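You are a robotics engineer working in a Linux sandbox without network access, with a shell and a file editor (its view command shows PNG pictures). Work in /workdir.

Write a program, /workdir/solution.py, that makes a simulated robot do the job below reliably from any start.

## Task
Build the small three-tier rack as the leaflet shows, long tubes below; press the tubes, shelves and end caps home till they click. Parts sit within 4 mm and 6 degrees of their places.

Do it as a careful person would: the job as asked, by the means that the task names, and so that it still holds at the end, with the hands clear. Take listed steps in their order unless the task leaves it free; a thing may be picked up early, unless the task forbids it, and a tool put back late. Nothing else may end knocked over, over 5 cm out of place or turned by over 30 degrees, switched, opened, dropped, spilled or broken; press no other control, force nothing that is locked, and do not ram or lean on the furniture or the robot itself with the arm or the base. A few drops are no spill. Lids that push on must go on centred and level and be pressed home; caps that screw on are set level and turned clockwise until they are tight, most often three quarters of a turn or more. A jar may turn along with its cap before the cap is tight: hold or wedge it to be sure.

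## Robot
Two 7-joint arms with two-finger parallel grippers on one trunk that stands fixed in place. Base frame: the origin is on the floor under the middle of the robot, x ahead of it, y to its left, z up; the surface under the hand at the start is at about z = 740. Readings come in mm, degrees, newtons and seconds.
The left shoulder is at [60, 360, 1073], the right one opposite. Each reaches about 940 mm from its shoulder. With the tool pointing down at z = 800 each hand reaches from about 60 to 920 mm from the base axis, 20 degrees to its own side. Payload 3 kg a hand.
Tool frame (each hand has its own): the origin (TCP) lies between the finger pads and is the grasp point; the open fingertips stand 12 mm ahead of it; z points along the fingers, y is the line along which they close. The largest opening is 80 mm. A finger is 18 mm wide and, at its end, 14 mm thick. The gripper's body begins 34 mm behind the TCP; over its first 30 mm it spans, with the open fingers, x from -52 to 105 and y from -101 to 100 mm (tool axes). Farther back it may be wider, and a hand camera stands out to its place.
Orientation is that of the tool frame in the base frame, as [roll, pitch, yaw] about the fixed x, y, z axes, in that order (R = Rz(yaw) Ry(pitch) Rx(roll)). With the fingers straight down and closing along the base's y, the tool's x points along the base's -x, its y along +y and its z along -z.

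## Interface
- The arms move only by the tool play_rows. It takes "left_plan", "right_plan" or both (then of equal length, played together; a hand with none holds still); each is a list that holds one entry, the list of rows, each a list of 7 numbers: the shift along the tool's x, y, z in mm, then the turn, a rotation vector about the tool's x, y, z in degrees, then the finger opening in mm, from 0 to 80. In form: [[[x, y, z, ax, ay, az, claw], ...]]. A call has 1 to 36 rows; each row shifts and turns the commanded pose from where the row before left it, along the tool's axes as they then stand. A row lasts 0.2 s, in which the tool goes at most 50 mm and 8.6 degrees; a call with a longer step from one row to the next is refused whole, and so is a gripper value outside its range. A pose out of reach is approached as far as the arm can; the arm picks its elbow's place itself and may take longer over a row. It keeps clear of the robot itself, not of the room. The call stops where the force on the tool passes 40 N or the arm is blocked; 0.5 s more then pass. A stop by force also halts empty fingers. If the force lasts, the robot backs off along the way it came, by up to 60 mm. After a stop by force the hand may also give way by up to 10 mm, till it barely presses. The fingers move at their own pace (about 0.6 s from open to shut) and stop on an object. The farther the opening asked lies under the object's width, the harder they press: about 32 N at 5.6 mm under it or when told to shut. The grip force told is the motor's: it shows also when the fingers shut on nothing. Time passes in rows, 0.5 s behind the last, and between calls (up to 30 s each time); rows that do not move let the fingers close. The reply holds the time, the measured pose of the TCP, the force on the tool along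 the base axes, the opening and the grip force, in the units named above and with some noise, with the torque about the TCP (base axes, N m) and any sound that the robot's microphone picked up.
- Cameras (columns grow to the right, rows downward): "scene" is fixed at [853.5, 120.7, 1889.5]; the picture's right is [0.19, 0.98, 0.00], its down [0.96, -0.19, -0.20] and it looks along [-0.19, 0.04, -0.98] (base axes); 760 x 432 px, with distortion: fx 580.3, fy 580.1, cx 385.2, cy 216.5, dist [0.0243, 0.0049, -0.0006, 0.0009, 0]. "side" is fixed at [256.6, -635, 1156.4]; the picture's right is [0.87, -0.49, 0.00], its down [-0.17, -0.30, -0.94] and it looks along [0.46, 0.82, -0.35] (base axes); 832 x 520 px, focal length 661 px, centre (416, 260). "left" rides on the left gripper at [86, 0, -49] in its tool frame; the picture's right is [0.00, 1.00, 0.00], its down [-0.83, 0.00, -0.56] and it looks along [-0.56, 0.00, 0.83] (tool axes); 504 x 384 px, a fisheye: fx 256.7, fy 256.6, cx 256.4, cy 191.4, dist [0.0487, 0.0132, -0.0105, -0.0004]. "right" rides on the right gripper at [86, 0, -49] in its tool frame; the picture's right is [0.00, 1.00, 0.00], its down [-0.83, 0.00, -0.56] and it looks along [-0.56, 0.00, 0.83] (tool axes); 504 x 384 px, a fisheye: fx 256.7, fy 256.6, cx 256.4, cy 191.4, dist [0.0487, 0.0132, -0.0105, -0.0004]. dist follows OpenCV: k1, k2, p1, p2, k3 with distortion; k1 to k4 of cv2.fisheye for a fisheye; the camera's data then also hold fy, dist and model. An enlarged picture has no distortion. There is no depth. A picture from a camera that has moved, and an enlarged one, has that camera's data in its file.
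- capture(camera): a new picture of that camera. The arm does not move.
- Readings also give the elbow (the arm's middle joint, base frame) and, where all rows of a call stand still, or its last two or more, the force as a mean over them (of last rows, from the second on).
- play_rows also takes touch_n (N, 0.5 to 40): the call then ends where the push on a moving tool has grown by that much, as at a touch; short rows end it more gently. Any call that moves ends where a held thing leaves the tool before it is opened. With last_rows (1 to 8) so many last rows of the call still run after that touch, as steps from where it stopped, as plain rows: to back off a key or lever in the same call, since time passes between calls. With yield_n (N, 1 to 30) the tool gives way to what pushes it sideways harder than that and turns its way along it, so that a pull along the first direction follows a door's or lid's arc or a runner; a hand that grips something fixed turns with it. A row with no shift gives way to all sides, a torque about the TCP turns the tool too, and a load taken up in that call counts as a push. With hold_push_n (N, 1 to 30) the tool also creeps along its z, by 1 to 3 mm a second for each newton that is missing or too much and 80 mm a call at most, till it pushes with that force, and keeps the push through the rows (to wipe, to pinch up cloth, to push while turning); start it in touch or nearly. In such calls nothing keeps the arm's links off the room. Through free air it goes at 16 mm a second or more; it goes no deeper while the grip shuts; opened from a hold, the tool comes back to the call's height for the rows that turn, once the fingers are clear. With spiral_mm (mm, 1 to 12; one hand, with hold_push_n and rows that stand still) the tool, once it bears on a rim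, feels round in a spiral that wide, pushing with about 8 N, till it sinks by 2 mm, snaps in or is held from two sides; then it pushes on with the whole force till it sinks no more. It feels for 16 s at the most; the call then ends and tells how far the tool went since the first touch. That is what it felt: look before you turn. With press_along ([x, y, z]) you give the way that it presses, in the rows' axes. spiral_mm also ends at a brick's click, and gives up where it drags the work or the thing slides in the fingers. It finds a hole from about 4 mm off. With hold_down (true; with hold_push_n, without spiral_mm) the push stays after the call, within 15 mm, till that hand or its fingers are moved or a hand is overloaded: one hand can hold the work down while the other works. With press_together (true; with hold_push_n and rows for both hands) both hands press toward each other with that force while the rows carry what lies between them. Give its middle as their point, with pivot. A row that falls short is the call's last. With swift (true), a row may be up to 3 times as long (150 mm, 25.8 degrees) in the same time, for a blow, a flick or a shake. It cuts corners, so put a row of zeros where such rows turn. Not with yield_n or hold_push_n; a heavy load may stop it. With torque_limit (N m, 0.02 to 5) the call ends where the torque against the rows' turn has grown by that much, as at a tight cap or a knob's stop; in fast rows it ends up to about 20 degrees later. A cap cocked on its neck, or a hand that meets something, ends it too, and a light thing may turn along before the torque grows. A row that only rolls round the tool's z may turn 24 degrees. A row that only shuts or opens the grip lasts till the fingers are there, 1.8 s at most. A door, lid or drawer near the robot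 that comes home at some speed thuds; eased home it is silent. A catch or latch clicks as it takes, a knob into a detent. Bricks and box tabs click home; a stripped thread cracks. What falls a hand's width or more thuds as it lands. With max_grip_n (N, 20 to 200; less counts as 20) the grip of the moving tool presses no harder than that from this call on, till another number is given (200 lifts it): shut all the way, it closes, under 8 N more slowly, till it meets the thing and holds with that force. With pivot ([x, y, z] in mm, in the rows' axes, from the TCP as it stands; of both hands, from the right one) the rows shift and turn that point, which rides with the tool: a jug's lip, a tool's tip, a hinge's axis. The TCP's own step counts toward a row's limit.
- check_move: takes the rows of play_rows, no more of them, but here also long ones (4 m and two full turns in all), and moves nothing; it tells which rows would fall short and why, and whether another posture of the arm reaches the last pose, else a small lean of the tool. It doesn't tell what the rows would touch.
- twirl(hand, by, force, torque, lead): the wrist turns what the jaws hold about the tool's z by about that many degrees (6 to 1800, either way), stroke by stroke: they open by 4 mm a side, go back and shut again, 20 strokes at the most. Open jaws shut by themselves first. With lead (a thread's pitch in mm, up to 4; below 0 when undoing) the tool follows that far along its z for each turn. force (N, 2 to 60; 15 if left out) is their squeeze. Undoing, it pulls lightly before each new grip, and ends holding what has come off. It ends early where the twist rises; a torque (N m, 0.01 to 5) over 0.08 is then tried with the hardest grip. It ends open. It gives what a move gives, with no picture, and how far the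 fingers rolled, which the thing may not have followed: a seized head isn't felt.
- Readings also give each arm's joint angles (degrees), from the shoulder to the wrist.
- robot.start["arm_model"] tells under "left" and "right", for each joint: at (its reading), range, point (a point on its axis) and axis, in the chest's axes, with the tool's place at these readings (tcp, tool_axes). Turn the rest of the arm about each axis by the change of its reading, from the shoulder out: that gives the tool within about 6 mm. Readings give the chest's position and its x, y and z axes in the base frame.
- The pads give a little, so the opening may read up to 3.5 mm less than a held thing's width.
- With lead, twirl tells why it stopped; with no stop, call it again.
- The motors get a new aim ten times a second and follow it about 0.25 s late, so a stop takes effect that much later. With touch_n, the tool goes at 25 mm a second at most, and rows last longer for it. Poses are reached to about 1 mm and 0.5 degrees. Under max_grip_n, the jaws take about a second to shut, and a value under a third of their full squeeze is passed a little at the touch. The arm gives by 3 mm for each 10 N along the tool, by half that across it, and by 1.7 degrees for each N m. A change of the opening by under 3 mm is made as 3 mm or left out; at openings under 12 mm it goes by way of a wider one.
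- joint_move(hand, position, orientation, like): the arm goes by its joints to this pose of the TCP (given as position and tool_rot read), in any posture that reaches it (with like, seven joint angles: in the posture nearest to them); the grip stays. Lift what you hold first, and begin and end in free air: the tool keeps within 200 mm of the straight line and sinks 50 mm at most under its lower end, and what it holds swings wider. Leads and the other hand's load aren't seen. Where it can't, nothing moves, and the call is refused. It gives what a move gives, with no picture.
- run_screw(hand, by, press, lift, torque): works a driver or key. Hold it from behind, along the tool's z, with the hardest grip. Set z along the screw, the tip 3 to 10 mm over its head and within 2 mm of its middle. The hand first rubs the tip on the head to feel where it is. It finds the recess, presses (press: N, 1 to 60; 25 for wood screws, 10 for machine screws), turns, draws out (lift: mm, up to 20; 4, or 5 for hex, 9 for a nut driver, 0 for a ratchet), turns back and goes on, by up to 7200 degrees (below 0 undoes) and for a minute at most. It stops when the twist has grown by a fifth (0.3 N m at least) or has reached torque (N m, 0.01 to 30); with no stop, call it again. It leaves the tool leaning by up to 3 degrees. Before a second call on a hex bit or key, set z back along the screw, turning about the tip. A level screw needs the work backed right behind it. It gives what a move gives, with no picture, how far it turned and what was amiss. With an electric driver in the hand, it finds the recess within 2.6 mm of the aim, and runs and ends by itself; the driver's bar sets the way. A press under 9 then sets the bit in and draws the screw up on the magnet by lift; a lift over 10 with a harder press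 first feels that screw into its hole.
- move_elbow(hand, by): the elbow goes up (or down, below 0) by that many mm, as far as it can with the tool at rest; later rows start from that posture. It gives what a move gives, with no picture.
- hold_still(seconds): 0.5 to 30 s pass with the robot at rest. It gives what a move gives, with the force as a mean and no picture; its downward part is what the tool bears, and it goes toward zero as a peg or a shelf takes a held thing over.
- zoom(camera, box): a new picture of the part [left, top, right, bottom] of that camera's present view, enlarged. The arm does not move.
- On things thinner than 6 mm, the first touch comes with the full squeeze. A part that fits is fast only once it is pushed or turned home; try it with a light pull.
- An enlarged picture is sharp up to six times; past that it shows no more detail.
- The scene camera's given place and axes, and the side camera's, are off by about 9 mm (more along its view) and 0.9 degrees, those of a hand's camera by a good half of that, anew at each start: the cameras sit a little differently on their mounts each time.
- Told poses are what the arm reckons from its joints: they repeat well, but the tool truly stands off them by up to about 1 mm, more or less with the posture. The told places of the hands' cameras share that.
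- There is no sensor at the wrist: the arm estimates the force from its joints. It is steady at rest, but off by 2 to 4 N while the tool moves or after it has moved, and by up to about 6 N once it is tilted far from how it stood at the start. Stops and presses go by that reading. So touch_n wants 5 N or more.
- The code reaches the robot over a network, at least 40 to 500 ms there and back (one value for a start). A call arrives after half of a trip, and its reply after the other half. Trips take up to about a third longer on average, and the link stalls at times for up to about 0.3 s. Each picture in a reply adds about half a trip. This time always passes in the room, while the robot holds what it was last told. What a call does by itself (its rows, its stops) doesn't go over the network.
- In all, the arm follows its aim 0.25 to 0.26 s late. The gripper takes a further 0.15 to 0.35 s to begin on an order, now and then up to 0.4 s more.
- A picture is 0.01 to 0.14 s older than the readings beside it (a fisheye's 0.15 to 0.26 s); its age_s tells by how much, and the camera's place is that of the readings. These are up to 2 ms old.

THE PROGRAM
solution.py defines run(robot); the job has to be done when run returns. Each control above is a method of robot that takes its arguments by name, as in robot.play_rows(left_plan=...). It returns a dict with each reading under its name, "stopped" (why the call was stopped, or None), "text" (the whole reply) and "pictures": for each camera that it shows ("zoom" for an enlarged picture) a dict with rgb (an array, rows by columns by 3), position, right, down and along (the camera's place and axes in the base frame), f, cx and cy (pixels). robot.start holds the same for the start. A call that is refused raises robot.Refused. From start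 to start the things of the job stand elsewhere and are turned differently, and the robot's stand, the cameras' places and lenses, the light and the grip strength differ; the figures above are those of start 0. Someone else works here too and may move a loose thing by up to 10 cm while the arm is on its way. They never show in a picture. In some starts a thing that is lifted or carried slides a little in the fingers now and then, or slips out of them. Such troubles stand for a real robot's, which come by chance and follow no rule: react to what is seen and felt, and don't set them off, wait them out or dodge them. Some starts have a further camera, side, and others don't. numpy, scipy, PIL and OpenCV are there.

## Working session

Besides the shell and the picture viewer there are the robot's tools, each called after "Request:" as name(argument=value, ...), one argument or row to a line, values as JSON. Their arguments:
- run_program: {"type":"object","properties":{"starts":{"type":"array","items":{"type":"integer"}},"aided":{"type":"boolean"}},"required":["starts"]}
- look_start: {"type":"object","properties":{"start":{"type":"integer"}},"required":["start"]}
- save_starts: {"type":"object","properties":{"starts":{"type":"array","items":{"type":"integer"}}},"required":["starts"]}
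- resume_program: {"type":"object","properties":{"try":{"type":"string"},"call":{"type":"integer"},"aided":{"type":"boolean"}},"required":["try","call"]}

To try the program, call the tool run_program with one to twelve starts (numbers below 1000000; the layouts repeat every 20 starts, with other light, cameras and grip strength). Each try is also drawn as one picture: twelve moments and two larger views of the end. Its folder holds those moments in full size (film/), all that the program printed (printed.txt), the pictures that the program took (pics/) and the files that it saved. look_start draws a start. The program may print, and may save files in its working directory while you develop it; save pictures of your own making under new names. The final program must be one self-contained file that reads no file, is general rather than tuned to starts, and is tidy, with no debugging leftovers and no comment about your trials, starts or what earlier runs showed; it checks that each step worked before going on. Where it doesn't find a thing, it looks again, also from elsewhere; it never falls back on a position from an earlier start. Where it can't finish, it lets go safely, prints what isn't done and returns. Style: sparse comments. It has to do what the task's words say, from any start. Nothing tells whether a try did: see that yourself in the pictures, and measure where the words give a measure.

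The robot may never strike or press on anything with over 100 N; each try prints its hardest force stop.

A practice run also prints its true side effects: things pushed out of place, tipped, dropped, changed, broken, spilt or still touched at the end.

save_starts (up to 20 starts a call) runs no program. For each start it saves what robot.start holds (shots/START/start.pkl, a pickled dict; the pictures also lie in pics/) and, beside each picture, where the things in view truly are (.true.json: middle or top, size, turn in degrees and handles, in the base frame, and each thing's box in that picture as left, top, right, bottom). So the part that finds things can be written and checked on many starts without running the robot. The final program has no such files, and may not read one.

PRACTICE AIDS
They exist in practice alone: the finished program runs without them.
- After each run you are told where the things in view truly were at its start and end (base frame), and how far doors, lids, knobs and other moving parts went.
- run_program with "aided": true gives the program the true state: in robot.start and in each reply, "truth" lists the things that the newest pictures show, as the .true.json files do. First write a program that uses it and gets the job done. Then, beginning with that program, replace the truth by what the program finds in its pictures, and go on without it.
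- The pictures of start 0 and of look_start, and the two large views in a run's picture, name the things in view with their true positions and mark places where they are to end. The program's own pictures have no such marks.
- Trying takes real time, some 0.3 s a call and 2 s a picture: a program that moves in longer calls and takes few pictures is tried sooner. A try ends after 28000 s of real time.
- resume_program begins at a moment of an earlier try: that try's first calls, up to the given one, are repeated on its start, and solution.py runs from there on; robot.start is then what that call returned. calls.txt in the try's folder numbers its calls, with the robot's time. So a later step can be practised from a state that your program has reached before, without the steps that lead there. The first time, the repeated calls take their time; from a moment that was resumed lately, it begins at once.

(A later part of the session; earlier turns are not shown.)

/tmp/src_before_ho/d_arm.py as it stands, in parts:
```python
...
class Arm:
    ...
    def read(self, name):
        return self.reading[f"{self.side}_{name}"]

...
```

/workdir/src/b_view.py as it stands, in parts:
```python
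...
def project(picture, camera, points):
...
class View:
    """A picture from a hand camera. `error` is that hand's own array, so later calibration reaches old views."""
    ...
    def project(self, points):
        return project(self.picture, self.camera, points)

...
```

```bash
cd /workdir && cat src/e_plan.py | head -c 29500
```

```text
# ---------------------------------------------------------------- what stands where

@dataclass(eq=False)
class Grip:
    spot: tuple
    yaws: tuple
    opening: float
    widths: tuple
    hover: float
    tips: float = 2.5


GRIPS = {PANEL: Grip((0, 0, 46), (90,), 30, (1.2, 4.5), 70), CAP: Grip((0, 0, 15), (90,), 42, (20, 25), 55),
         **{kind: Grip((105, 0, 24), (-90, 90), 13, (5.5, 9.5), 65) for kind in SHELVES},
         **{kind: Grip((0, 0, kind.height - 21), (90,), 30, (7, 11), 51) for kind in TUBES}}
BY_SLEEVE = Grip((0, 52, 44), (60, 90, 120, 240, 270, 300), 34, (15, 19.5), 70)
TOPPLED = {PANEL: Grip((0, 52, 26), (), 68, (47, 54), 75), CAP: Grip((0, 0, 9), (), 42, (20, 25), 55),
           **{kind: replace(GRIPS[kind], spot=(0, 0, 16), tips=1.5) for kind in TUBES}}
YAWS_AND_TILTS_TO_PASS_ON = {PANEL: [(-90, 0), (-90, 10), (-90, 20), (90, -10), (90, -20), (90, -35)],
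                             CAP: [(0, -15), (0, -25)], **{kind: [(0, 0), (0, 15), (0, -15)] for kind in TUBES}}
MEETING_PLACE = (520, 0, 1190)


def alike(kind, T):
    """The poses in which a part of that kind looks the same."""
    step = 360 if lean_of(T) > 1 else 10 if kind in ROUND else 180
    return np.array([T @ flat(0, 0, 0, turn) for turn in range(0, 360, step)])


def grasp_at(spot, grip, yaw, tilt):
    """The tool at a spot over the floor z = 0, raised if the fingertips would come too low."""
    overhang = 12 * np.cos(np.radians(tilt)) + 9 * abs(np.sin(np.radians(tilt)))
    return down((*spot[:2], max(spot[2], grip.tips + overhang)), yaw, tilt)


def grasps(part, grip, tilt=0):
    poses = alike(part.kind, part.T) if part.kind in GRIPS else part.T[None]
    return np.concatenate([poses @ grasp_at(grip.spot, grip, yaw, tilt) for yaw in grip.yaws])


def meeting(giver, load):
    """Where the hands meet in a V to pass on a part that was taken toppled: the giver's, the taker's and its pose."""
    kind, middle = load.kind, raised(HERE, load.kind.height / 2)
    leaning = frame(MEETING_PLACE, rot([(78 if kind is CAP else 45) * giver.sign, 0, 0])) @ inv(middle)
    pose = leaning @ flat(0, 0, 0, 90)
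    flips = [HERE] + [middle @ frame(R=rot([180, 0, 0])) @ inv(middle)] * (kind is not CAP)
    giving = min((pose @ turn @ flip @ inv(load.T) for turn in alike(kind, HERE) for flip in flips),
                 key=lambda tool: tool[0 if kind is PANEL else 2, 0] + tool[2, 2])
    if kind is PANEL:
        away = np.sign(MEETING_PLACE[0] - giving[0, 3])
        return giving, leaning @ down((15 * away, 0, 45), 0, -20 * away), pose
    return giving, leaning @ down(GRIPS[kind].spot), pose


@dataclass
class Rack:
    """The topmost shelf of the rack, with the parts on it in that shelf's frame."""
    deck: Part
    fittings: tuple = ()

    def solids(self, *kinds):
        return models(part for part in self.fittings if part.kind in kinds)

    @property
    def model(self):
        return self.deck.kind.model + self.solids(LONG, SHORT)

    @property
    def clutter(self):
        return placed(self.solids(PANEL, CAP), self.deck.T)

    @property
    def surface(self):
        boxes = [Box((-114, -61, TABLE - self.deck.T[2, 3]), (114, 61, CLOTH_HEIGHT))]
        boxes += [Box((x - 7, y - 7, CLOTH_HEIGHT), (x + 7, y + 7, SOCKET_HEIGHT)) for x, y in SOCKETS]
        return apply(self.deck.T, np.vstack([box.surface() for box in boxes] + [part.surface for part in self.fittings]))

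    def block(self, top):
        """A box round the rack up to that height, as a model."""
        return [(Box((-114, -61, TABLE), (114, 61, top)), raised(self.deck.T, -self.deck.T[2, 3]))]

    @property
    def post_top(self):
        return max(part.T[2, 3] + part.kind.height for part in self.fittings)

    def seats(self, kind):
        """Where parts of that kind are still missing, in the deck's frame."""
        if kind in TUBES:
            seats = [flat(x, y, SOCKET_HEIGHT - SOCKET_DEPTH) for x, y in SOCKETS]
        elif kind is PANEL:
            seats = [flat(x, 0, SOCKET_HEIGHT) for x in (-105, 105)]
        elif kind is CAP:
            seats = [flat(x, y, SOCKET_HEIGHT - CAP_DEPTH) for x, y in SOCKETS]
        else:
            seats = [flat(0, 0, self.post_top - SOCKET_DEPTH)]
        return [seat for seat in seats if not any(norm(seat[:3, 3] - part.T[:3, 3]) < 1 for part in self.fittings)]

    def entry(self, kind):
        """How far over its seat a part first meets the rack."""
        return self.post_top - SOCKET_HEIGHT if kind is PANEL else CAP_DEPTH if kind is CAP else SOCKET_DEPTH

    def shortfall(self, kind):
        """How far over its seat a panel is let go, as the hand can't go down between long tubes."""
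        return max(0, self.entry(kind) - GRIPS[PANEL].spot[2] - 35) if kind is PANEL else 0

    def goal(self, kind, seat):
        return raised(self.deck.T @ seat, self.shortfall(kind))

    def plus(self, kind, seat):
        if kind in SHELVES:
            return Rack(Part(kind, self.deck.T @ seat))
        return Rack(self.deck, (*self.fittings, Part(kind, seat)))

    def moved_to(self, T):
        return Rack(Part(self.deck.kind, flat(*T[:2, 3], self.deck.T[2, 3], yaw_of(T))), self.fittings)

    def as_load(self):
        """The whole rack as one part, and its grips: the top of a tube, or else an end bar of the top shelf."""
        rise, posts = self.deck.T[2, 3] - TABLE, [part for part in self.fittings if part.kind in TUBES]
        grips = [replace(GRIPS[part.kind], spot=(*part.xy, rise + self.post_top - 8), yaws=(-90, 90), hover=60)
                 for part in posts] or [replace(GRIPS[BLACK], spot=(x, 0, rise + CLOTH_HEIGHT)) for x in (-105, 105)]
        size = (*BLACK.size[:2], self.surface[:, 2].max() - TABLE)
        return Part(Kind("rack", placed(self.model, raised(HERE, rise)), size), raised(self.deck.T, -rise)), grips


def distance_map(free):
    """Distance to the nearest cell that isn't free; negative inside such cells."""
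    inside, outside = (cv2.distanceTransform(mask.astype(np.uint8), cv2.DIST_L2, 5) for mask in (free, ~free))
    return CELL * np.clip(inside - outside, -500, 500)


class Room:
    """The table top, and what may stand up beside it (a wall) and on its far side (the leaflet, leaning back)."""

    def __init__(self, top, swept):
        self.top = top
        self.edge_distance = distance_map(top)
        spanned = GRID[0, top.any(0), 1]
        self.sides = min(spanned.min(), swept[0]), max(spanned.max(), swept[1])
        behind = np.cumsum(top[::-1], axis=0)[::-1] == 0
        self.far_distance = distance_map(~(behind & top.any(0)))
        self.known_spots = {}

    def clearance(self, points):
        y = points[..., 1]
        leant = points[..., :2] - 0.3 * (points[..., 2:] - TABLE) * [1, 0]
        return np.minimum(np.minimum(y - self.sides[0], self.sides[1] - y), self.far_distance[cells(leant)])

    def spots(self, kind, *groups):
        """Level poses all over the table, with their distances from its edge, its far side and each group of parts."""
        if kind not in self.known_spots:
            poses = np.array([flat(x, y, TABLE, turn) for x, y in GRID[::6, ::6][self.edge_distance[::6, ::6] > 25]
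                              for turn in ((0,) if kind is CAP else range(0, 180, 15)) if 340 < x < 840])
            foot = kind.surface[kind.surface[:, 2] == 0]
            covered = np.vstack([np.int32(np.ravel_multi_index(cells(apply_each(some, foot)), GRID.shape[:2]))
                                 for some in np.array_split(poses, 12)])
            inside = self.edge_distance.take(covered).min(1) > 20
            self.known_spots[kind] = poses[inside], covered[inside]
        poses, covered = self.known_spots[kind]
        fields = [self.edge_distance, self.far_distance] + [distance_map(~footprint(group, 0)) for group in groups]
        return poses, [field.take(covered).min(1) for field in fields]


@dataclass
class World:
    room: Room
    parts: list
    rack: Rack = None

    def of(self, *kinds):
        """The upright parts of those kinds."""
        return [part for part in self.parts if part.kind in kinds and not part.lean]

    def beside(self, part):
        """The solids that may hide the part."""
        solids = models(other for other in self.parts if other is not part and norm(other.xy - part.xy) < 220)
        return solids + (self.rack.block(self.rack.deck.T[2, 3]) + self.rack.deck.model if self.rack else [])

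    def without(self, *parts):
        return World(self.room, [part for part in self.parts if part not in parts], self.rack)

    def with_rack(self, rack):
        return World(self.room, self.parts, rack)

    def with_part(self, part):
        """The world once that part is set down; the black shelf then is the rack."""
        if part.kind is BLACK:
            return self.with_rack(Rack(part))
        return World(self.room, self.parts + [part], self.rack)

    def clearances(self, arm, poses, opening, load=None):
        """For each tool pose the gap (up to 30) to the things on the table, and the gap to the room."""
        things = np.vstack([thing.surface for thing in self.parts + [self.rack] if thing] + [[0, 0, 0]])
        solids = [(box, HERE) for box in HAND_BOXES + finger_boxes(opening)]
        solids += [(load.kind.box, load.T)] if load else []
        corners = np.vstack([apply(pose, box.corners()) for box, pose in solids])
        reached, balls = apply_each(poses, corners), arm.balls(poses)
        near = things[((things > reached.min((0, 1)) - 30) & (things < reached.max((0, 1)) + 30)).all(1)]
        local = apply_each(inv(poses), near)
        close = ((local > corners.min(0) - 30) & (local < corners.max(0) + 30)).all(2)
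        gaps = np.full(close.shape, 30.0)
        gaps[close] = np.min([box.distance(apply(inv(pose), local[close])) for box, pose in solids], axis=0)
        forearm = (KDTree(things).query(balls)[0] - FOREARM_BALLS[:, 2]).min(1)
        table = np.minimum(reached[:, :8 * len(HAND_BOXES), 2].min(1), (balls[..., 2] - FOREARM_BALLS[:, 2]).min(1)) - TABLE
        walls = np.minimum(self.room.clearance(reached).min(1), self.room.clearance(balls[:, 0]) - 60)
        return np.min([gaps.min(1, initial=30), forearm, table], axis=0), walls

    def costs(self, arm, poses, opening, hover=0.0, margin=0.0):
        """How poor each pose is for reach and room; infinite where it can't be taken."""
        poses = np.array(poses)
        cost = np.maximum(arm.posture(poses)[2], arm.posture(flat(0, 0, hover) @ poses)[2])
        apart = norm(poses[:, :2, 3] - arm.home[:2, 3] * [1, -1], axis=1)
        cost += np.where(apart < 230, np.inf, 2 * ramp(apart, 330, 230) + ramp(arm.sign * poses[:, 1, 3], 0, -240))
        able = np.isfinite(cost)
        if able.any():
            gaps, walls = self.clearances(arm, poses[able], opening)
            walls -= margin
            cost[able] += np.where((gaps < 2) | (walls < -10), np.inf,
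                                   6 * ramp(gaps, 16, 2) ** 2 + 8 * ramp(walls, 45, -10) ** 2)
        return cost

    def take_cost(self, arm, part):
        grip = GRIPS[part.kind]
        return self.costs(arm, grasps(part, grip), grip.opening, grip.hover).min()

    def best_goal(self, arm, load, goal, grip):
        """The cost of bringing a load (in the tool's frame) to the goal, and the best of the poses that look alike."""
        goals = alike(load.kind, goal)
        cost = self.costs(arm, goals @ inv(load.T), grip.opening, hover=50)
        return cost.min(), goals[cost.argmin()]

    def route(self, arm, goal):
        """Waypoints that go up and across, clear of everything, and end over the goal."""
        start = arm.pose
        hub = np.array([540, 170 * arm.sign, max(start[2, 3], goal[2, 3])])
        ways = [[goal], [frame(goal[:3, 3], start[:3, :3]), goal], [frame(start[:3, 3], goal[:3, :3]), goal],
                [frame(hub, start[:3, :3]), frame(hub, goal[:3, :3]), goal]]
        best_cost, best = np.inf, None
        for detour, way in enumerate(ways):
            if detour >= best_cost:
                break
            poses = [start]
            for T in way:
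                poses += arm.line(poses[-1], T)
            poses = self.over_things(arm, np.array(poses))
            walls = self.clearances(arm, poses, arm.read("grip_width"), arm.load)[1]
            tighter = max(0, min(walls[0], walls[-1], 40) - walls.min())
            cost = detour + tighter / 3 + 30 * np.isinf(arm.posture(poses)[2][1:]).sum()
            if cost < best_cost:
                best_cost, best = cost, list(poses)
        if best_cost > 100:
            raise Trouble(f"no way for the {arm.side} arm")
        return best

    def over_things(self, arm, poses):
        """Raises a path until the hand and its load pass over everything, in one arch."""
        lowest = arm.load.surface if arm.load else [[0, 0, 12]]
        hanging = poses[0, 2, 3] - apply(poses[0], lowest)[:, 2].min()
        poses[:, 2, 3] = np.maximum(poses[:, 2, 3], TABLE + 62 + hanging)
        low = np.arange(len(poses))
        for _ in range(30):
            low = low[self.clearances(arm, poses[low], max(arm.opening, arm.read("grip_width")), arm.load)[0] < 24]
            if not len(low):
                break
            poses[low, 2, 3] += 14
        z = np.pad(poses[:, 2, 3], 1, "edge")
        z = np.max([z[:-2], z[1:-1], z[2:]], axis=0)
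        poses[:, 2, 3] = np.minimum(np.maximum.accumulate(z), np.maximum.accumulate(z[::-1])[::-1])
        return poses


# ---------------------------------------------------------------- planning

TILTS = (0, 8, -8, 15, -15, 20, -20, 25, -25, 30, -35, -45)


@dataclass
class Move:
    """A part is brought to `goal`: onto a seat of the rack, or else onto the table. A taker may take it over."""
    cost: float = np.inf
    arm: Arm = None
    part: Part = None
    grip: Grip = None
    grasp: np.ndarray = None
    goal: np.ndarray = None
    seat: np.ndarray = None
    taker: Arm = None

    def __bool__(self):
        return bool(np.isfinite(self.cost))

    def __lt__(self, other):
        return self.cost < other.cost


class Slot:
    """A seat for a panel or cap, in the world as it will be when its turn comes."""

    def __init__(self, arms, world, kind, seat, due):
        self.arms, self.world, self.kind, self.seat, self.due = arms, world, kind, seat, due
        load = Part(kind, inv(grasps(Part(kind, HERE), GRIPS[kind])[0]))
        costs = [world.best_goal(arm, load, world.rack.goal(kind, seat), GRIPS[kind])[0] for arm in arms]
        self.extras = np.minimum(costs, 50) - min(*costs, 50)

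    def strain(self, part, T):
        """How much harder than need be it is to fill this seat with the part if that stands at T."""
        if T[2, 3] > TABLE + 5:
            return 50
        others = self.world.without(part)
        return min(50, *(others.take_cost(arm, Part(self.kind, T)) + extra for arm, extra in zip(self.arms, self.extras)))


def spread_out(poses, cost, count, apart):
    """Indices of the cheapest poses, leaving out those much like an earlier one."""
    cost = cost.copy()
    while count and np.isfinite(cost.min(initial=np.inf)):
        k, count = cost.argmin(), count - 1
        yield k
        near = norm(poses[:, :2, 3] - poses[k, :2, 3], axis=1) < apart
        cost[near] += np.where(abs(wrap(yaw_of(poses[near]) - yaw_of(poses[k]), 180)) < 25, np.inf, 0.7)


class Planner:
    def __init__(self, arms):
        self.arms = arms

    def move(self, world, part, goal, seat=None, arms=None, grips=None):
        """The best hand and grasp for bringing the part to the goal."""
        kind, others, best = part.kind, world.without(part), Move()
        grips = grips or [GRIPS[kind]] + [BY_SLEEVE] * (kind is PANEL and seat is None)
        for grip, tilt, arm in product(grips, TILTS, arms or self.arms):
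            extra = abs(tilt) / (10 if kind in TUBES else 4) + 3 * (grip is BY_SLEEVE)
            if extra >= best.cost:
                continue
            options = grasps(part, grip, tilt)
            costs = others.costs(arm, options, grip.opening, grip.hover) + extra
            for k in np.argsort(costs)[:1 if kind in ROUND else 4]:
                if costs[k] < best.cost:
                    cost, turned = others.best_goal(arm, Part(kind, inv(options[k]) @ part.T), goal, grip)
                    best = min(best, Move(costs[k] + cost, arm, part, grip, options[k], turned,
                                          None if seat is None else seat @ inv(goal) @ turned))
        return best

    def pairing(self, world, todo):
        """Gives each panel and cap the slot that suits it. Returns (part, slot, strain) for each."""
        rack, slots, pairs = world.rack, [], []
        for step, kind in enumerate(todo):
            if kind in (PANEL, CAP) and (step == 0 or todo[step - 1] is not kind):
                later = World(world.room, world.of(BLOCK, *todo[step:]), rack)
                slots += [Slot(self.arms, later, kind, seat, step == 0) for seat in rack.seats(kind)]
            rack = rack.plus(kind, rack.seats(kind)[0])
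        for kind in (PANEL, CAP):
            parts, own = world.of(kind), [slot for slot in slots if slot.kind is kind]
            if parts and own:
                strains = np.array([[slot.strain(part, part.T) for slot in own] for part in parts])
                pairs += [(parts[i], own[j], strains[i, j]) for i, j in zip(*linear_sum_assignment(strains))]
        return pairs

    def free_spots(self, world, part, deck, arm):
        """Level poses for a panel or cap within the arm's reach and off the deck's place, and how poor each is."""
        poses, (edge, far, apart, clear) = world.room.spots(part.kind, world.without(part).parts, [deck])
        reach = norm(poses[:, :2, 3] - arm.shoulder[:2], axis=1)
        cost = (4 * ramp(apart, 75, 25) + 4 * ramp(clear, 190, 70) + 2 * ramp(edge, 50, 20) + 3 * ramp(far, 130, 50)
                + 3 * ramp(reach, 660, 790) + 3 * ramp(reach, 430, 340) + norm(poses[:, :2, 3] - part.xy, axis=1) / 400)
        if part.lean and part.kind is CAP:
            cost += abs(reach - 460) / 70 + 4 * ramp(edge, 110, 30)
        cost[(apart < 25) | (clear < 45) | (reach > 820)] = np.inf
        some = list(spread_out(poses, cost, 30 if part.lean else 20, 30))
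        return poses[some], cost[some]

    def aside(self, world, part, slot, deck, most=np.inf):
        """Moves a panel or cap to a free spot from where its slot is easy to fill."""
        best = Move()
        for arm in self.arms:
            poses, cost = self.free_spots(world, part, deck, arm)
            strains = np.array([slot.strain(part, T) for T in poses])
            for k in [k for k in np.argsort(cost + strains) if strains[k] < most][:3]:
                extra = cost[k] / 2 + min(strains[k], 12)
                if extra < best.cost:
                    move = self.move(world, part, poses[k], arms=[arm])
                    best = min(best, replace(move, cost=move.cost + extra))
        return best

    def pass_on(self, world, part, deck):
        """One hand takes a lying panel or tube, or an upturned cap; the other takes it over the right way up."""
        kind, grip, others, best = part.kind, TOPPLED[part.kind], world.without(part), Move()
        if kind is CAP and part.lean < 180:
            return best
        spot, angles = apply(resting(kind, part.lean), grip.spot), YAWS_AND_TILTS_TO_PASS_ON[kind]
        stands = [part.stand @ flat(0, 0, 0, turn) for turn in range(0, 360, 10 if kind is CAP else 180)]
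        tools = np.array([stand @ grasp_at(spot, grip, yaw, tilt) for stand in stands for yaw, tilt in angles])
        for giver, taker in (self.arms, self.arms[::-1]):
            taking = others.costs(giver, tools, grip.opening, grip.hover) + (1 + tools[:, 2, 2]) * 20
            if taking.min() >= best.cost:
                continue
            grasp = tools[taking.argmin()]
            _, tool, pose = meeting(giver, Part(kind, inv(grasp) @ part.T))
            if kind in TUBES:
                goals = [(world.rack.goal(kind, seat), 0, seat) for seat in world.rack.seats(kind)]
            else:
                goals = [(goal, extra, None) for goal, extra in zip(*self.free_spots(world, part, deck, taker))]
            for goal, extra, seat in goals:
                placing = others.best_goal(taker, Part(kind, inv(tool) @ pose), goal, GRIPS[kind])[0] + extra
                best = min(best, Move(taking.min() + placing, giver, part, grip, grasp, goal, seat, taker))
        return best

    def right_cap(self, world, part, deck):
        """Takes a toppled cap and sets it down with the hand tilted the other way, so that it tips upright.

        If it lies badly for that, it is first taken from any side and laid out in a better place.
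        """
        grip, others, best = TOPPLED[CAP], world.without(part), Move()
        if part.kind is not CAP:
            return best
        turns, rest = np.arange(0, 360, 10), resting(CAP, part.lean)
        stands, spot = alike(CAP, part.stand), apply(rest, grip.spot)
        askew = (turns != 0) & (part.lean < 180)
        for arm in self.arms:
            spots, poorness = self.free_spots(world, part, deck, arm)
            for tilt, (yaw, final_tilt) in product((None, *TILTS), ((180, 20), (0, -45))) if len(spots) else ():
                final = grasp_at(spot, grip, yaw, final_tilt)
                if tilt is None:
                    grasp, lean, extra = final, part.lean - 65, np.where(askew, np.inf, 0)
                else:
                    grasp, lean, extra = grasp_at(spot, grip, yaw, tilt), part.lean, 8 + abs(tilt) / 8 + 8 * askew
                taking = others.costs(arm, stands @ grasp, grip.opening, grip.hover) + extra
                if taking.min() < best.cost:
                    places = np.array([T @ flat(0, 0, 0, arm.heading(T[:3, 3]) - yaw) for T in spots])
                    tools = places @ resting(CAP, lean) @ inv(rest) @ grasp
                    placing = poorness + others.costs(arm, tools, grip.opening, 50)
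                    placing += 0 if tilt is None else others.costs(arm, places @ final, grip.opening, grip.hover)
                    taken = stands[taking.argmin()] @ grasp
                    best = min(best, Move(taking.min() + placing.min(), arm, part, grip, taken,
                                          tools[placing.argmin()] @ inv(taken) @ part.T))
        return best

    def move_base(self, world, site, todo):
        """Clears the site, frees the black shelf if need be, and then brings it there."""
        base, deck = world.of(BLACK)[0], Part(BLACK, site)
        in_the_way = [part for part in world.parts if part.kind in SMALL
                      and BLACK.box.distance(apply(inv(site), part.surface) * [1, 1, 0]).min() < 25]
        if not in_the_way:
            move = self.move(world, base, site)
            if move.cost < 7:
                return move
            in_the_way = [part for part in world.of(PANEL, CAP)
                          if self.move(world.without(part), base, site).cost < move.cost - 3]
            if not in_the_way:
                return move
        for part, slot, _ in self.pairing(world.without(base).with_part(deck), todo):
            move = part in in_the_way and self.aside(world, part, slot, deck)
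            if move:
                return move
        return Move()

    def shift_rack(self, world, todo):
        whole, grips = world.rack.as_load()
        return self.move(world.with_rack(None), whole, self.choose_site(world, todo), grips=grips)

    def next_move(self, world, site, todo):
        for part in world.parts:
            deck = world.rack.deck if world.rack else Part(BLACK, site)
            move = part.lean and (self.pass_on(world, part, deck) or self.right_cap(world, part, deck))
            if move:
                return move
        if not world.rack:
            return self.move_base(world, site, todo)
        kind, rack = todo[0], world.rack
        pairs = self.pairing(world, todo) if kind in (PANEL, CAP) or not rack.fittings else []
        for part, slot, strain in pairs:
            move = strain > 6 and self.aside(world, part, slot, rack.deck, min(strain - 3, 5))
            if move:
                return move
        choices = [[(part, slot.seat) for part, slot, _ in pairs if slot.due]]
        if kind in TUBES and world.of(kind):
            shoulder = min((arm.shoulder for arm in self.arms), key=lambda s: norm(s[:2] - world.of(kind)[0].xy))
            farthest = max(rack.seats(kind), key=lambda seat: norm((rack.deck.T @ seat)[:3, 3] - shoulder))
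            choices.append(product(world.of(kind), [farthest]))
        for choice in choices + [product(world.of(kind), rack.seats(kind))]:
            move = min((self.move(world, part, rack.goal(kind, seat), seat) for part, seat in choice), default=Move())
            if move:
                return move
        return Move()

    def rehearse(self, world, site, todo, limit):
        """The number of parts that would be left over with the rack at that site, and the cost of the whole job."""
        total = 0
        while todo and total < limit:
            move = self.next_move(world, site, todo)
            if not move:
                break
            total += 2 + move.cost + max(move.cost - 6, 0)
            world = world.without(move.part)
            if move.seat is None:
                world = world.with_part(Part(move.part.kind, move.goal).at_rest(TABLE))
            else:
                world, todo = world.with_rack(world.rack.plus(todo[0], move.seat)), todo[1:]
        return len(todo), total

    def choose_site(self, world, todo):
        """A place for the rack that both hands reach well and that needs little clearing."""
        base = world.rack.deck if world.rack else world.of(BLACK)[0]
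        loose = [part for part in world.parts if part.kind in (PANEL, CAP) or part.lean]
        groups = [world.of(BLOCK), world.of(BLUE, RED)] + [[part] for part in loose]
        poses, (edge, far, block, shelves, *gaps) = world.room.spots(BLACK, *groups)
        sockets = apply_each(poses, [(x, y, 0) for x, y in SOCKETS])[..., :2]
        left, right = (norm(sockets - arm.shoulder[:2], axis=2) for arm in self.arms)
        cost = (6 * ramp(right.max(1), 700, 790) ** 2 + 4 * ramp(left.max(1), 700, 800) ** 2
                + 4 * ramp(np.minimum(left, right).min(1), 470, 380) + 5 * ramp(block, 130, 40) ** 2
                + 4 * ramp(shelves, 120, 30) ** 2 + 2 * ramp(edge, 50, 20) + 4 * ramp(far, 170, 90)
                + sum(0.7 * ramp(gap, 90, 60) + 0.5 * (gap < 30) for gap in gaps)
                + norm(poses[:, :2, 3] - base.xy, axis=1) / 300 + abs(wrap(yaw_of(poses) - yaw_of(base.T), 180)) / 150)
        cost[(block < 35) | (shelves < 25) | (right.max(1) > 830) | (left.max(1) > 850)] = np.inf
        if world.rack:
            cost += sum(np.where(gap < 30, np.inf, 3 * ramp(gap, 130, 30)) for gap in gaps)
        best, site = (np.inf, 400), None
        for tried, k in enumerate(spread_out(poses, cost, 16, 40)):
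            if best[0] == 0 and tried >= (3 if best[1] < 130 else 6):
                break
            there = world.with_rack(world.rack and world.rack.moved_to(poses[k]))
            outcome = self.rehearse(there, poses[k], todo, 400 if best[0] else best[1])
            log('site', poses[k, :2, 3], yaw_of(poses[k]), cost[k], *outcome)
            if outcome < best:
                best, site = outcome, poses[k]
        if site is None:
            raise Trouble("no place for the rack")
        return site
```

```bash
cd /workdir && cat dev/lib.py && cat src/z_dev.py && cat dev/sub.py && cat dev/mock.py | head -150
```

```text
import sys,pickle,json,glob,time,os
exec(''.join(open(f).read() for f in sorted(glob.glob('/workdir/src/[a-y]_*.py'))))
np.set_printoptions(precision=2,suppress=True,linewidth=180)
VERB=[True]
def log(*a):
    if VERB[0]: print('   ',*[x if isinstance(x,(str,bool)) else np.round(x,2) for x in a])
def show(*a): pass
versus=lambda *a: ''
trace=map_picture=show_world=keep_views=checkpoint=show
def from_pics(d):
    E={k:np.zeros(6) for k in('left','right')}; V=[]; RC=Rotation.from_matrix(np.c_[[0,1,0],[-.8269,0,-.5624],[-.5624,0,.8269]]).as_matrix()
    for f in sorted(glob.glob(d+'/pics/*.json')):
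        side=f.split('_')[-1][:-5]
        if side in E and '/000_' not in f:
            p=json.load(open(f)); p['rgb']=cv2.imread(f[:-5]+'.png')[:,:,::-1].copy()
            V.append(View(p,camera_pose(p)@inv(frame((86,0,-49.4),RC)),80,E[side]))
    return V
def overlay(view,*items,z=1):
    im=cv2.resize(np.ascontiguousarray(view.picture['rgb'][:,:,::-1]),None,fx=z,fy=z,interpolation=cv2.INTER_CUBIC)
    for model,T in items:
        P,_=view.outline(model,T)
        for u in (view.project(apply(T,P))+.5)*z-.5: cv2.circle(im,(int(u[0]*16),int(u[1]*16)),10,(0,255,255),-1,cv2.LINE_AA,4)
    return im
def cases(runs,tag,name):
    """saved (view, T, logline) for pictures of that tag whose log line mentions name"""
    out=[]
    for d in sorted(sum((glob.glob('/workdir/runs/'+r) for r in runs.split()),[])):
        L=open(d+'/log.txt').read().splitlines()
        for i,l in enumerate(L):
            if ' pic o' in l and l.endswith(tag):
                line=L[i-1] if tag=='held' else L[i+1]
                f=d+'/'+l.split()[-1]+'.pkl'
                if name in line and os.path.exists(f):
                    p,tool,err,half,Ts=pickle.load(open(f,'rb')); v=View(p,tool,2*abs(half+15),err); v.file=f[14:-4]; v.after=L[i+1]; out.append((v,Ts[0],line))
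    return out

import pickle, time, sys, os
np.set_printoptions(precision=2, suppress=True, linewidth=200)
LOG = open('log.txt', 'w')
T0, COUNT, CLOCK, TRUTH = time.time(), [0], [0], {}
def log(*a): print(f'[{CLOCK[0]:.0f}|{time.time()-T0:.0f}]', *[x if isinstance(x, (str, bool)) else np.round(x, 2) for x in a], flush=True, file=LOG)
def trace(arm, goal, options):
    r = arm.reading; CLOCK[0] = r['time_s']; e = untwist(inv(goal) @ arm.pose)
    extra = {k: v for k, v in r.items() if not k.startswith(('left', 'right', 'chest')) and k not in ('text', 'pictures', 'time_s', 'stopped', 'truth') and not k.startswith(('hardest', 'stops so'))}
    q = arm.read('joint angles')
    if extra or r['stopped'] or norm(e[:3]) > 2.5 or norm(e[3:]) > 1 or abs(q[4]) > 45:
        log('   ..', arm.side, arm.pose[:3, 3], e, arm.read('force'), arm.read('grip_width'), (r['stopped'] or '')[:90], str(extra or '')[:200], str(q) if abs(q[4]) > 45 else '')
def show(view, tag, quality, *items):
    COUNT[0] += 1; im = np.ascontiguousarray(view.picture['rgb'][:, :, ::-1])
    for model, T in items:
        P, _ = view.outline(model, T)
        for u in view.project(apply(T, P)): cv2.circle(im, (int(u[0] * 16), int(u[1] * 16)), 12, (0, 255, 255), -1, cv2.LINE_AA, 4)
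    cv2.putText(im, f'{quality:.2f}', (4, im.shape[0] - 8), 0, .6, (255, 0, 255), 2)
    cv2.imwrite(f'o{COUNT[0]:03d}_{tag}.jpg', im); log('   pic', f'o{COUNT[0]:03d}_{tag}')
    if SAVE: pickle.dump((view.picture, view.tool, view.error.copy(), view.fingers[0][0].lo[1], [T for _, T in items]), open(f'o{COUNT[0]:03d}_{tag}.pkl', 'wb'))
def map_picture(S, room):
    im = np.dstack([S.layer('dark', 26), S.layer('table', 0) * .4 + room.top * .3, S.layer('wood', 24) * .5 + S.layer('red', 24)]) * 255; return np.ascontiguousarray(im.clip(0, 255).astype(np.uint8))
def show_world(job, im):
    w = job.world; COUNT[0] += 1; im = im.copy()
    for p in w.parts + ([w.rack.deck] if w.rack else []):
        c = (apply(p.T, p.kind.box.corners()[[0, 2, 6, 4]])[:, :2] - ORIGIN) / CELL; cv2.polylines(im, [np.int32(c[:, ::-1].round())], True, (255, 255, 255), 1)
    cv2.imwrite(f'o{COUNT[0]:03d}_map.png', im[::-1, ::-1])
    log('WORLD', f'o{COUNT[0]:03d}', str([(p.kind.name[:5], *np.round(p.xy).astype(int).tolist()) for p in w.parts]))
def keep_views(job, views):
    pickle.dump(([(v.picture, v.tool, 0 if v.error is job.arms[0].error else 1) for v in views], [a.error for a in job.arms], TRUTH), open(f'survey{COUNT[0]:03d}.pkl', 'wb'))
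def checkpoint(job, views):
    w = job.world; pickle.dump((w.room.top, [(p.kind.name, p.T) for p in w.parts], TRUTH), open('world.pkl', 'wb'))
    if STOP == 'survey': raise Trouble('checkpoint')
def versus(kind, T, tool=None):
    c = apply(T, [0, 0, kind.height / 2]); ts = [t for t in LAST if all(w in t['name'] for w in kind.name.split())]
    if not ts: return '-'
    t = min(ts, key=lambda t: norm(t['centre'] - c)); d = t['centre'] - c
    if norm(d) > 120: return '-'
    if tool is not None: d = d @ tool[:3, :3]
    return f"T{np.round(d, 1)} tilt {t['tilt']}/{lean_of(T):.1f} dyaw {wrap(t['yaw'] - yaw_of(T), 180):.0f}"
class Spy:
    def __init__(s, r): s.r = r
    def __getattr__(s, k):
        f = getattr(s.r, k)
        if not callable(f) or k == 'Refused': return f
        def g(**a):
            r = f(**a)
            if k in ('capture', 'zoom'):
                for t in r.get('truth') or []: TRUTH[(t['name'], tuple(t['centre']))] = t
                LAST[:] = r.get('truth') or []
            return r
        return g
LAST = []
_run = run
def run(robot):
    try: _run(Spy(robot))
    except Exception:
        import traceback; traceback.print_exc(file=LOG); LOG.flush(); print('CRASH', traceback.format_exc().splitlines()[-1])
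    import resource; log('MEM', resource.getrusage(resource.RUSAGE_SELF).ru_maxrss // 1024, time.process_time())

# practice harness: lets go of a load on purpose to exercise the recovery
def harness():
    rng = np.random.default_rng(); left = [4]
    chance = {CAP: .3, PANEL: .3, LONG: .06, SHORT: .06, BLACK: .2, BLUE: .2, RED: .2}
    _pick, _play = Job.pick, Arm.play
    def pick(self, move):
        move.arm.fuse = None
        if left[0] and move.grip not in TOPPLED.values() and rng.random() < chance[move.part.kind]:
            move.arm.fuse = int(rng.integers(2, 22))
        _pick(self, move)
    def play(self, poses, **options):
        if self.load and getattr(self, 'fuse', None) is not None and 'touch_n' not in options:
            if len(poses) <= self.fuse: self.fuse -= len(poses)
            else:
                k, self.fuse = self.fuse, None; left[0] -= 1; batch = poses[:k + 3]
                rows = [[*map(float, untwist(inv(a) @ b)), 0.0 if i < k else float(self.grip.widths[1] + 6)] for i, (a, b) in enumerate(zip([self.pose] + batch, batch))]
                self.robot.play_rows(**{self.side + '_plan': [rows]})
                self.reading = self.robot.hold_still(seconds=.5)
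                log('DROP', self.load.kind.name, self.pose[:3, 3]); self.pushing_at = None
                return _play(self, [self.pose])
        return _play(self, poses, **options)
    Job.pick, Arm.play = pick, play

def shifter():
    _step, at = Job.step, [[14, 13], [7, 6], [4, 3, 2]]
    rng = np.random.default_rng(); at = [int(rng.choice(a)) for a in at]
    def step(self):
        if len(self.todo) in at and not self.to_press:
            at.remove(len(self.todo)); self.just_surveyed = True; log('SHIFT', len(self.todo)); return self.shift_rack()
        return _step(self)
    Job.step = step

def righter():
    toppler({PANEL: 1, LONG: 1}, True)
    _step, first = Job.step, [1]
    def step(self):
        if first and self.world.rack:
            first.pop(); moves = []
            for cap in self.world.of(CAP):
                fake = Part(CAP, cap.T @ resting(CAP, 180))
                moves.append((self.planner.pass_on(self.world.without(cap).with_part(fake), fake, self.world.rack.deck), cap, fake))
            move, cap, fake = min(moves, key=lambda m: m[0].cost)
            self.world = self.world.without(cap).with_part(fake)
            _find, _meas = Job.find_part, Job.measure_load
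            def find(s, arm, part): _find(s, arm, cap); part.T = flat(*cap.xy, TABLE, yaw_of(part.T)) @ resting(CAP, 180)
            Job.find_part, Job.measure_load = find, lambda *a: None
            try: self.pick(move); move = self.hand_over(move); n = len(self.world.parts); self.set_down(move.arm, move.goal)
            finally: Job.find_part, Job.measure_load = _find, _meas
            log('DROP upturned cap'); cap = self.world.parts[-1]; self.world = self.world.without(cap); self.inspect(cap); return
        if len(self.todo) <= 12: self.todo = []; return
        return _step(self)
    Job.step = step

def toppler(chance={CAP: .2, PANEL: .4, LONG: .04, SHORT: .04}, once=False):
    rng = np.random.default_rng(); left = [2]
    _pick, _play = Job.pick, Arm.play
    def pick(self, move):
        move.arm.fuse = None
        if left[0] and move.grip in GRIPS.values() and rng.random() < chance.get(move.part.kind, 0):
            move.arm.fuse = int(rng.integers(7, 16))
        _pick(self, move)
    def play(self, poses, **options):
        if self.load and getattr(self, 'fuse', None) is not None and 'touch_n' not in options:
            if len(poses) <= self.fuse: self.fuse -= len(poses)
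            else:
                k, self.fuse = self.fuse, None; left[0] -= 1; kind = self.load.kind
                if once: chance[kind] = 0
                if k: _play(self, poses[:k])
                side = rng.choice([-1, 1]); turn = [7 * side, 0, 0] if kind is PANEL else [0, -8, 0]; n = 4 if kind in (PANEL, LONG, SHORT) else 6
                up = list(-self.pose[2, :3] * -25); go = lambda rows: self.robot.play_rows(**{self.side + '_plan': [[[float(v) for v in r] for r in rows]]})
                w = self.grip.widths[1] + 14
                go([[0, 0, 0, *turn, 0]] * n); go([[0] * 6 + [w]] * 4)
                go([[0, 0, 0, *-np.array(turn), w]] * n); go([[0] * 7])
                self.reading = self.robot.hold_still(seconds=.5)
                log('DROP', kind.name, self.pose[:3, 3]); self.pushing_at = None
                return _play(self, [self.pose])
        return _play(self, poses, **options)
    Job.pick, Arm.play = pick, play
def sub(p,*pairs):
    p='/workdir/'+p; s=open(p).read()
    for a,b in pairs:
        assert s.count(a)==1,(p,s.count(a),a)
        s=s.replace(a,b)
    open(p,'w').write(s)
def cut(p,a,b,new):
    p='/workdir/'+p; s=open(p).read(); assert s.count(a)==1,(a,s.count(a)); i=s.index(a); j=s.index(b,i+1) if b else len(s); open(p,'w').write(s[:i]+new+s[j:])
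exec(open('/workdir/dev/lib.py').read())
import traceback
KINDS={k.name:k for k in (BLACK,BLUE,RED,LONG,SHORT,PANEL,CAP,BLOCK)}
S0=pickle.load(open('/workdir/shots/0/start.pkl','rb'))
class Mock:
    class Refused(Exception): pass
    def __init__(s):
        s.start=dict(S0); s.P={'left':down((470,90,1100)),'right':down((470,-90,1100))}; s.P['left']=down((390,390,1130)); s.w={'left':80,'right':80}; s.rows=0; s.start.update(s.read()); s.paths=[]
    def read(s):
        r={'stopped':None,'heard':'snap','time_s':0}
        for k,T in s.P.items():
            r.update({k+'_position':T[:3,3].copy(),k+'_tool_rot':Rotation.from_matrix(T[:3,:3]).as_euler('xyz',degrees=True),k+'_grip_width':s.w[k],k+'_joint angles':[0]*7,k+'_force':np.zeros(3),k+'_wrist_torque':np.zeros(3)})
        return r
    def play_rows(s,left_plan=None,right_plan=None,**o):
        k='left' if left_plan else 'right'; rows=(left_plan or right_plan)[0]; assert len(rows)<=36
        path=[]
        for r in rows:
            assert norm(r[:3])<=50 and norm(r[3:6])<=8.6,r
            s.P[k]=s.P[k]@twist(r[:6]); s.w[k]=r[6]; s.rows+=1; path.append(s.P[k])
        s.hook(k,np.array(path))
        return s.read()
class Dummy:
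    def __init__(s,T): s.tool=T
Arm.look=lambda s,points=None: Dummy(s.pose)
Arm.holds=lambda s: True
Job.measure_load=lambda *a: None
def _on_seat(s,arm,kind,seat):
    s.count_in(kind,seat,True); return True
Job.find_on_seat=_on_seat
Job.lies_level=lambda *a: True
def locate(views,model,T,*a,**k): return T,.9
def fit(views,model,T,*a,**k): return T,.9
def locate_part(views,part,*a,**k): return part.T,.9
def load_world(d):
    top,parts,T=pickle.load(open(d+'/world.pkl','rb'))
    return World(Room(top,(-540,540)),[Part(KINDS[n],P) for n,P in parts])
def draw(w,extra=()):
    im=np.dstack([w.room.top*70]*3).astype(np.uint8); col={BLACK:(255,255,255),BLUE:(255,128,0),RED:(0,0,255),PANEL:(0,255,0),CAP:(0,255,255)}
    for p,c,th in [(p,col.get(p.kind,(0,128,255)),1) for p in w.parts]+list(extra):
        q=(apply(p.T,p.kind.box.corners()[[0,2,6,4]])[:,:2]-ORIGIN)/CELL; cv2.polylines(im,[np.int32(q[:,::-1].round())],True,c,th)
    return np.ascontiguousarray(im[::-1,::-1][40:,20:-20])
def trial(d,verb=False):
    VERB[0]=False; L=[]
    def lg(*a):
        L.append(a)
        if verb and a[0] not in('seen','held','rack','align','short','press','pressed','level','DONE','gripped'): print('   ',*[x if isinstance(x,(str,bool)) else np.round(x,1) for x in a])
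    globals()['log']=lg
    r=Mock(); job=Job(r); job.world=load_world(d); w0=World(job.world.room,[Part(p.kind,p.T.copy()) for p in job.world.parts]); bad=[0]; wall=[99]
    def hook(k,path):
        a=job.arms[k=='right']; bad[0]+=int(np.isinf(a.posture(path)[2]).sum()); wall[0]=min(wall[0],job.world.without(*job.world.parts).with_rack(None).clearances(a,path,a.opening,a.load)[1].min())
    r.hook=hook; t=time.time(); msg='ok'; extra=[]; extra2=[]; t1=0
    try:
        for n in range(45):
            job.step()
            if n==0: t1=time.time()-t
            if job.world.rack and not extra: extra=[(Part(BLACK,job.world.rack.deck.T),(255,0,255),2)]
            extra2+=[(Part(p.kind,p.T),(255,0,255),1) for p in job.world.of(PANEL,CAP) if not any(norm(p.xy-q.xy)<1 for q in w0.parts)]
            if not job.todo and not job.to_press: break
        else: msg='FAIL moves'
    except Trouble as e: msg='FAIL '+str(e)+f' ({len(job.todo)} left)'
    picks=[a for a in L if a[0]=='PICK']
    print(d[-7:],msg,f'{t1:.0f}/{time.time()-t:.0f}s rows',r.rows,'asides',sum(a[-1]=='ASIDE' for a in picks)-1,'unreach',bad[0],'wall',round(wall[0]),' '.join(f'{a[1][0] if a[1][:2] not in("bl","si") else a[1][:3]}{a[2][0].upper()}{"~"*(a[-1]=="ASIDE")}{"S"*(a[-2]=="SLEEVE")}{a[4]:.0f}'+(f'/{a[6]:.0f}' if a[6]>1 else '') for a in picks),flush=True)
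    im=draw(w0,extra+extra2); cv2.putText(im,d[-2:],(5,20),0,.6,(255,255,255),1); return im
if __name__=='__main__':
    ds=[d for d in sorted(glob.glob('/workdir/runs/02[56]_*')) if len(sys.argv)<2 or d[-2:] in sys.argv[1:]]
    if len(ds)>2:
        from multiprocessing import Pool
        ims=Pool(2).map(trial,ds,1)
    else: ims=[trial(d,True) for d in ds]
    while len(ims)%4: ims.append(ims[0]*0)
    cv2.imwrite('/workdir/v/mock.png',np.vstack([np.hstack(ims[i:i+4]) for i in range(0,len(ims),4)]))
```

```bash
cd /workdir && cat > dev/t_upright.py <<'E'
exec(open('/workdir/dev/lib.py').read())
def load(f):
    vs,errs,T=pickle.load(open(f,'rb'))
    return [View(p,tool,80,errs[h]) for p,tool,h in vs],T
V,T=load('/workdir/runs/042_start146/survey041.pkl')
print(len(V))
P=np.array([683,-31,785.])
ims=[]
for v in V:
    uv=v.project(P); im=np.pad(v.picture['rgb'][:,:,::-1],((60,60),(60,60),(0,0)))
    u,w=np.clip(uv,0,[503,383]).astype(int); ims.append(cv2.resize(im[w:w+120,u:u+120],None,fx=3,fy=3,interpolation=cv2.INTER_CUBIC))
cv2.imwrite('/workdir/v/up.png',np.vstack([np.hstack(ims[:4]),np.hstack(ims[4:8])]))
E
python3 dev/t_upright.py; grep -n "WORLD\|TROUBLE" runs/042_start146/log.txt | head -20
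```

```text
8
23:[30|42] WORLD o001 [('red s', 536, 534), ('blue ', 743, 603), ('tube ', 760, -47), ('black', 736, 322), ('side ', 675, 43), ('side ', 474, -76), ('side ', 561, 39), ('side ', 577, -167), ('end c', 502, 261), ('end c', 526, 194), ('end c', 613, 277), ('end c', 559, 268), ('short', 736, -71), ('short', 736, -119), ('short', 736, -23), ('short', 736, 25), ('long ', 784, 25), ('long ', 784, -119), ('long ', 784, -71), ('long ', 784, -23)]
63:[91|148] WORLD o010 [('red s', 539, 535), ('blue ', 745, 604), ('tube ', 763, -50), ('black', 739, 322), ('side ', 678, 42), ('side ', 578, -170), ('side ', 562, 38), ('side ', 477, -78), ('end c', 506, 261), ('end c', 530, 193), ('end c', 615, 276), ('end c', 561, 268), ('short', 739, -26), ('short', 739, -122), ('short', 739, -74), ('short', 739, 22), ('long ', 787, 22), ('long ', 787, -74), ('long ', 787, -122), ('long ', 787, -26)]
202:[429|479] TROUBLE the blue shelf left the fingers
223:[463|509] WORLD o043 [('red s', 539, 535), ('blue ', 745, 604), ('tube ', 763, -50), ('end c', 506, 261), ('end c', 530, 193), ('end c', 615, 276), ('end c', 561, 268), ('short', 739, -26), ('short', 739, -122), ('short', 739, -74), ('short', 739, 22), ('side ', 706, 488), ('side ', 742, 289)]
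266:[554|573] TROUBLE the short tube left the fingers
296:[622|622] WORLD o057 [('red s', 539, 534), ('tube ', 763, -50), ('end c', 506, 261), ('end c', 530, 193), ('end c', 615, 276), ('end c', 561, 268), ('short', 739, -26), ('short', 739, -122), ('side ', 706, 488), ('side ', 742, 289)]
323:[675|662] WORLD o061 [('red s', 539, 534), ('tube ', 763, -49), ('end c', 506, 261), ('end c', 530, 193), ('end c', 615, 276), ('end c', 561, 268), ('short', 739, -26), ('short', 739, -122), ('side ', 706, 488), ('side ', 742, 289)]
350:[729|703] WORLD o065 [('red s', 539, 535), ('tube ', 763, -49), ('end c', 506, 261), ('end c', 530, 193), ('end c', 615, 276), ('end c', 561, 268), ('short', 739, -26), ('short', 739, -122), ('side ', 706, 488), ('side ', 742, 289)]
380:[786|742] TROUBLE no short tube that can be placed
419:[877|796] WORLD o081 [('red s', 539, 535), ('tube ', 763, -50), ('end c', 506, 261), ('end c', 530, 193), ('end c', 615, 276), ('end c', 561, 268), ('side ', 706, 488), ('side ', 742, 289)]
448:[933|841] WORLD o085 [('red s', 539, 535), ('tube ', 763, -50), ('end c', 506, 261), ('end c', 530, 193), ('end c', 615, 276), ('end c', 561, 268), ('side ', 706, 488), ('side ', 742, 289)]
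470:[966|873] WORLD o087 [('red s', 539, 535), ('tube ', 763, -50), ('end c', 506, 261), ('end c', 530, 193), ('end c', 615, 276), ('end c', 561, 268), ('side ', 706, 488), ('side ', 742, 289)]
523:[1103|969] WORLD o100 [('red s', 539, 535), ('tube ', 763, -50), ('end c', 506, 261), ('end c', 530, 193), ('end c', 615, 276), ('end c', 561, 268), ('side ', 706, 488), ('side ', 742, 289)]
544:[1132|1001] WORLD o102 [('red s', 539, 535), ('tube ', 763, -49), ('end c', 506, 261), ('end c', 530, 193), ('end c', 615, 276), ('end c', 561, 268), ('side ', 706, 488), ('side ', 742, 289)]
564:[1174|1037] WORLD o104 [('red s', 539, 534), ('tube ', 763, -49), ('end c', 506, 261), ('end c', 530, 193), ('end c', 615, 276), ('end c', 561, 268), ('side ', 706, 488), ('side ', 742, 289)]
610:[1290|1116] WORLD o115 [('red s', 539, 535), ('tube ', 763, -50), ('end c', 506, 261), ('end c', 530, 193), ('end c', 615, 276), ('end c', 561, 268), ('side ', 706, 488), ('side ', 742, 289)]
632:[1322|1145] WORLD o117 [('red s', 539, 535), ('tube ', 763, -50), ('end c', 506, 261), ('end c', 530, 193), ('end c', 615, 276), ('end c', 561, 268), ('side ', 706, 488), ('side ', 742, 289)]
658:[1388|1197] WORLD o121 [('red s', 539, 535), ('tube ', 763, -50), ('end c', 506, 261), ('end c', 530, 193), ('end c', 615, 276), ('end c', 561, 268), ('side ', 706, 488), ('side ', 742, 289)]
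659:[1388|1197] TROUBLE no short tube that can be placed
697:[1468|1268] WORLD o131 [('red s', 539, 535), ('tube ', 763, -50), ('end c', 506, 261), ('end c', 530, 193), ('end c', 615, 276), ('end c', 561, 268), ('side ', 706, 488), ('side ', 742, 289)]
```

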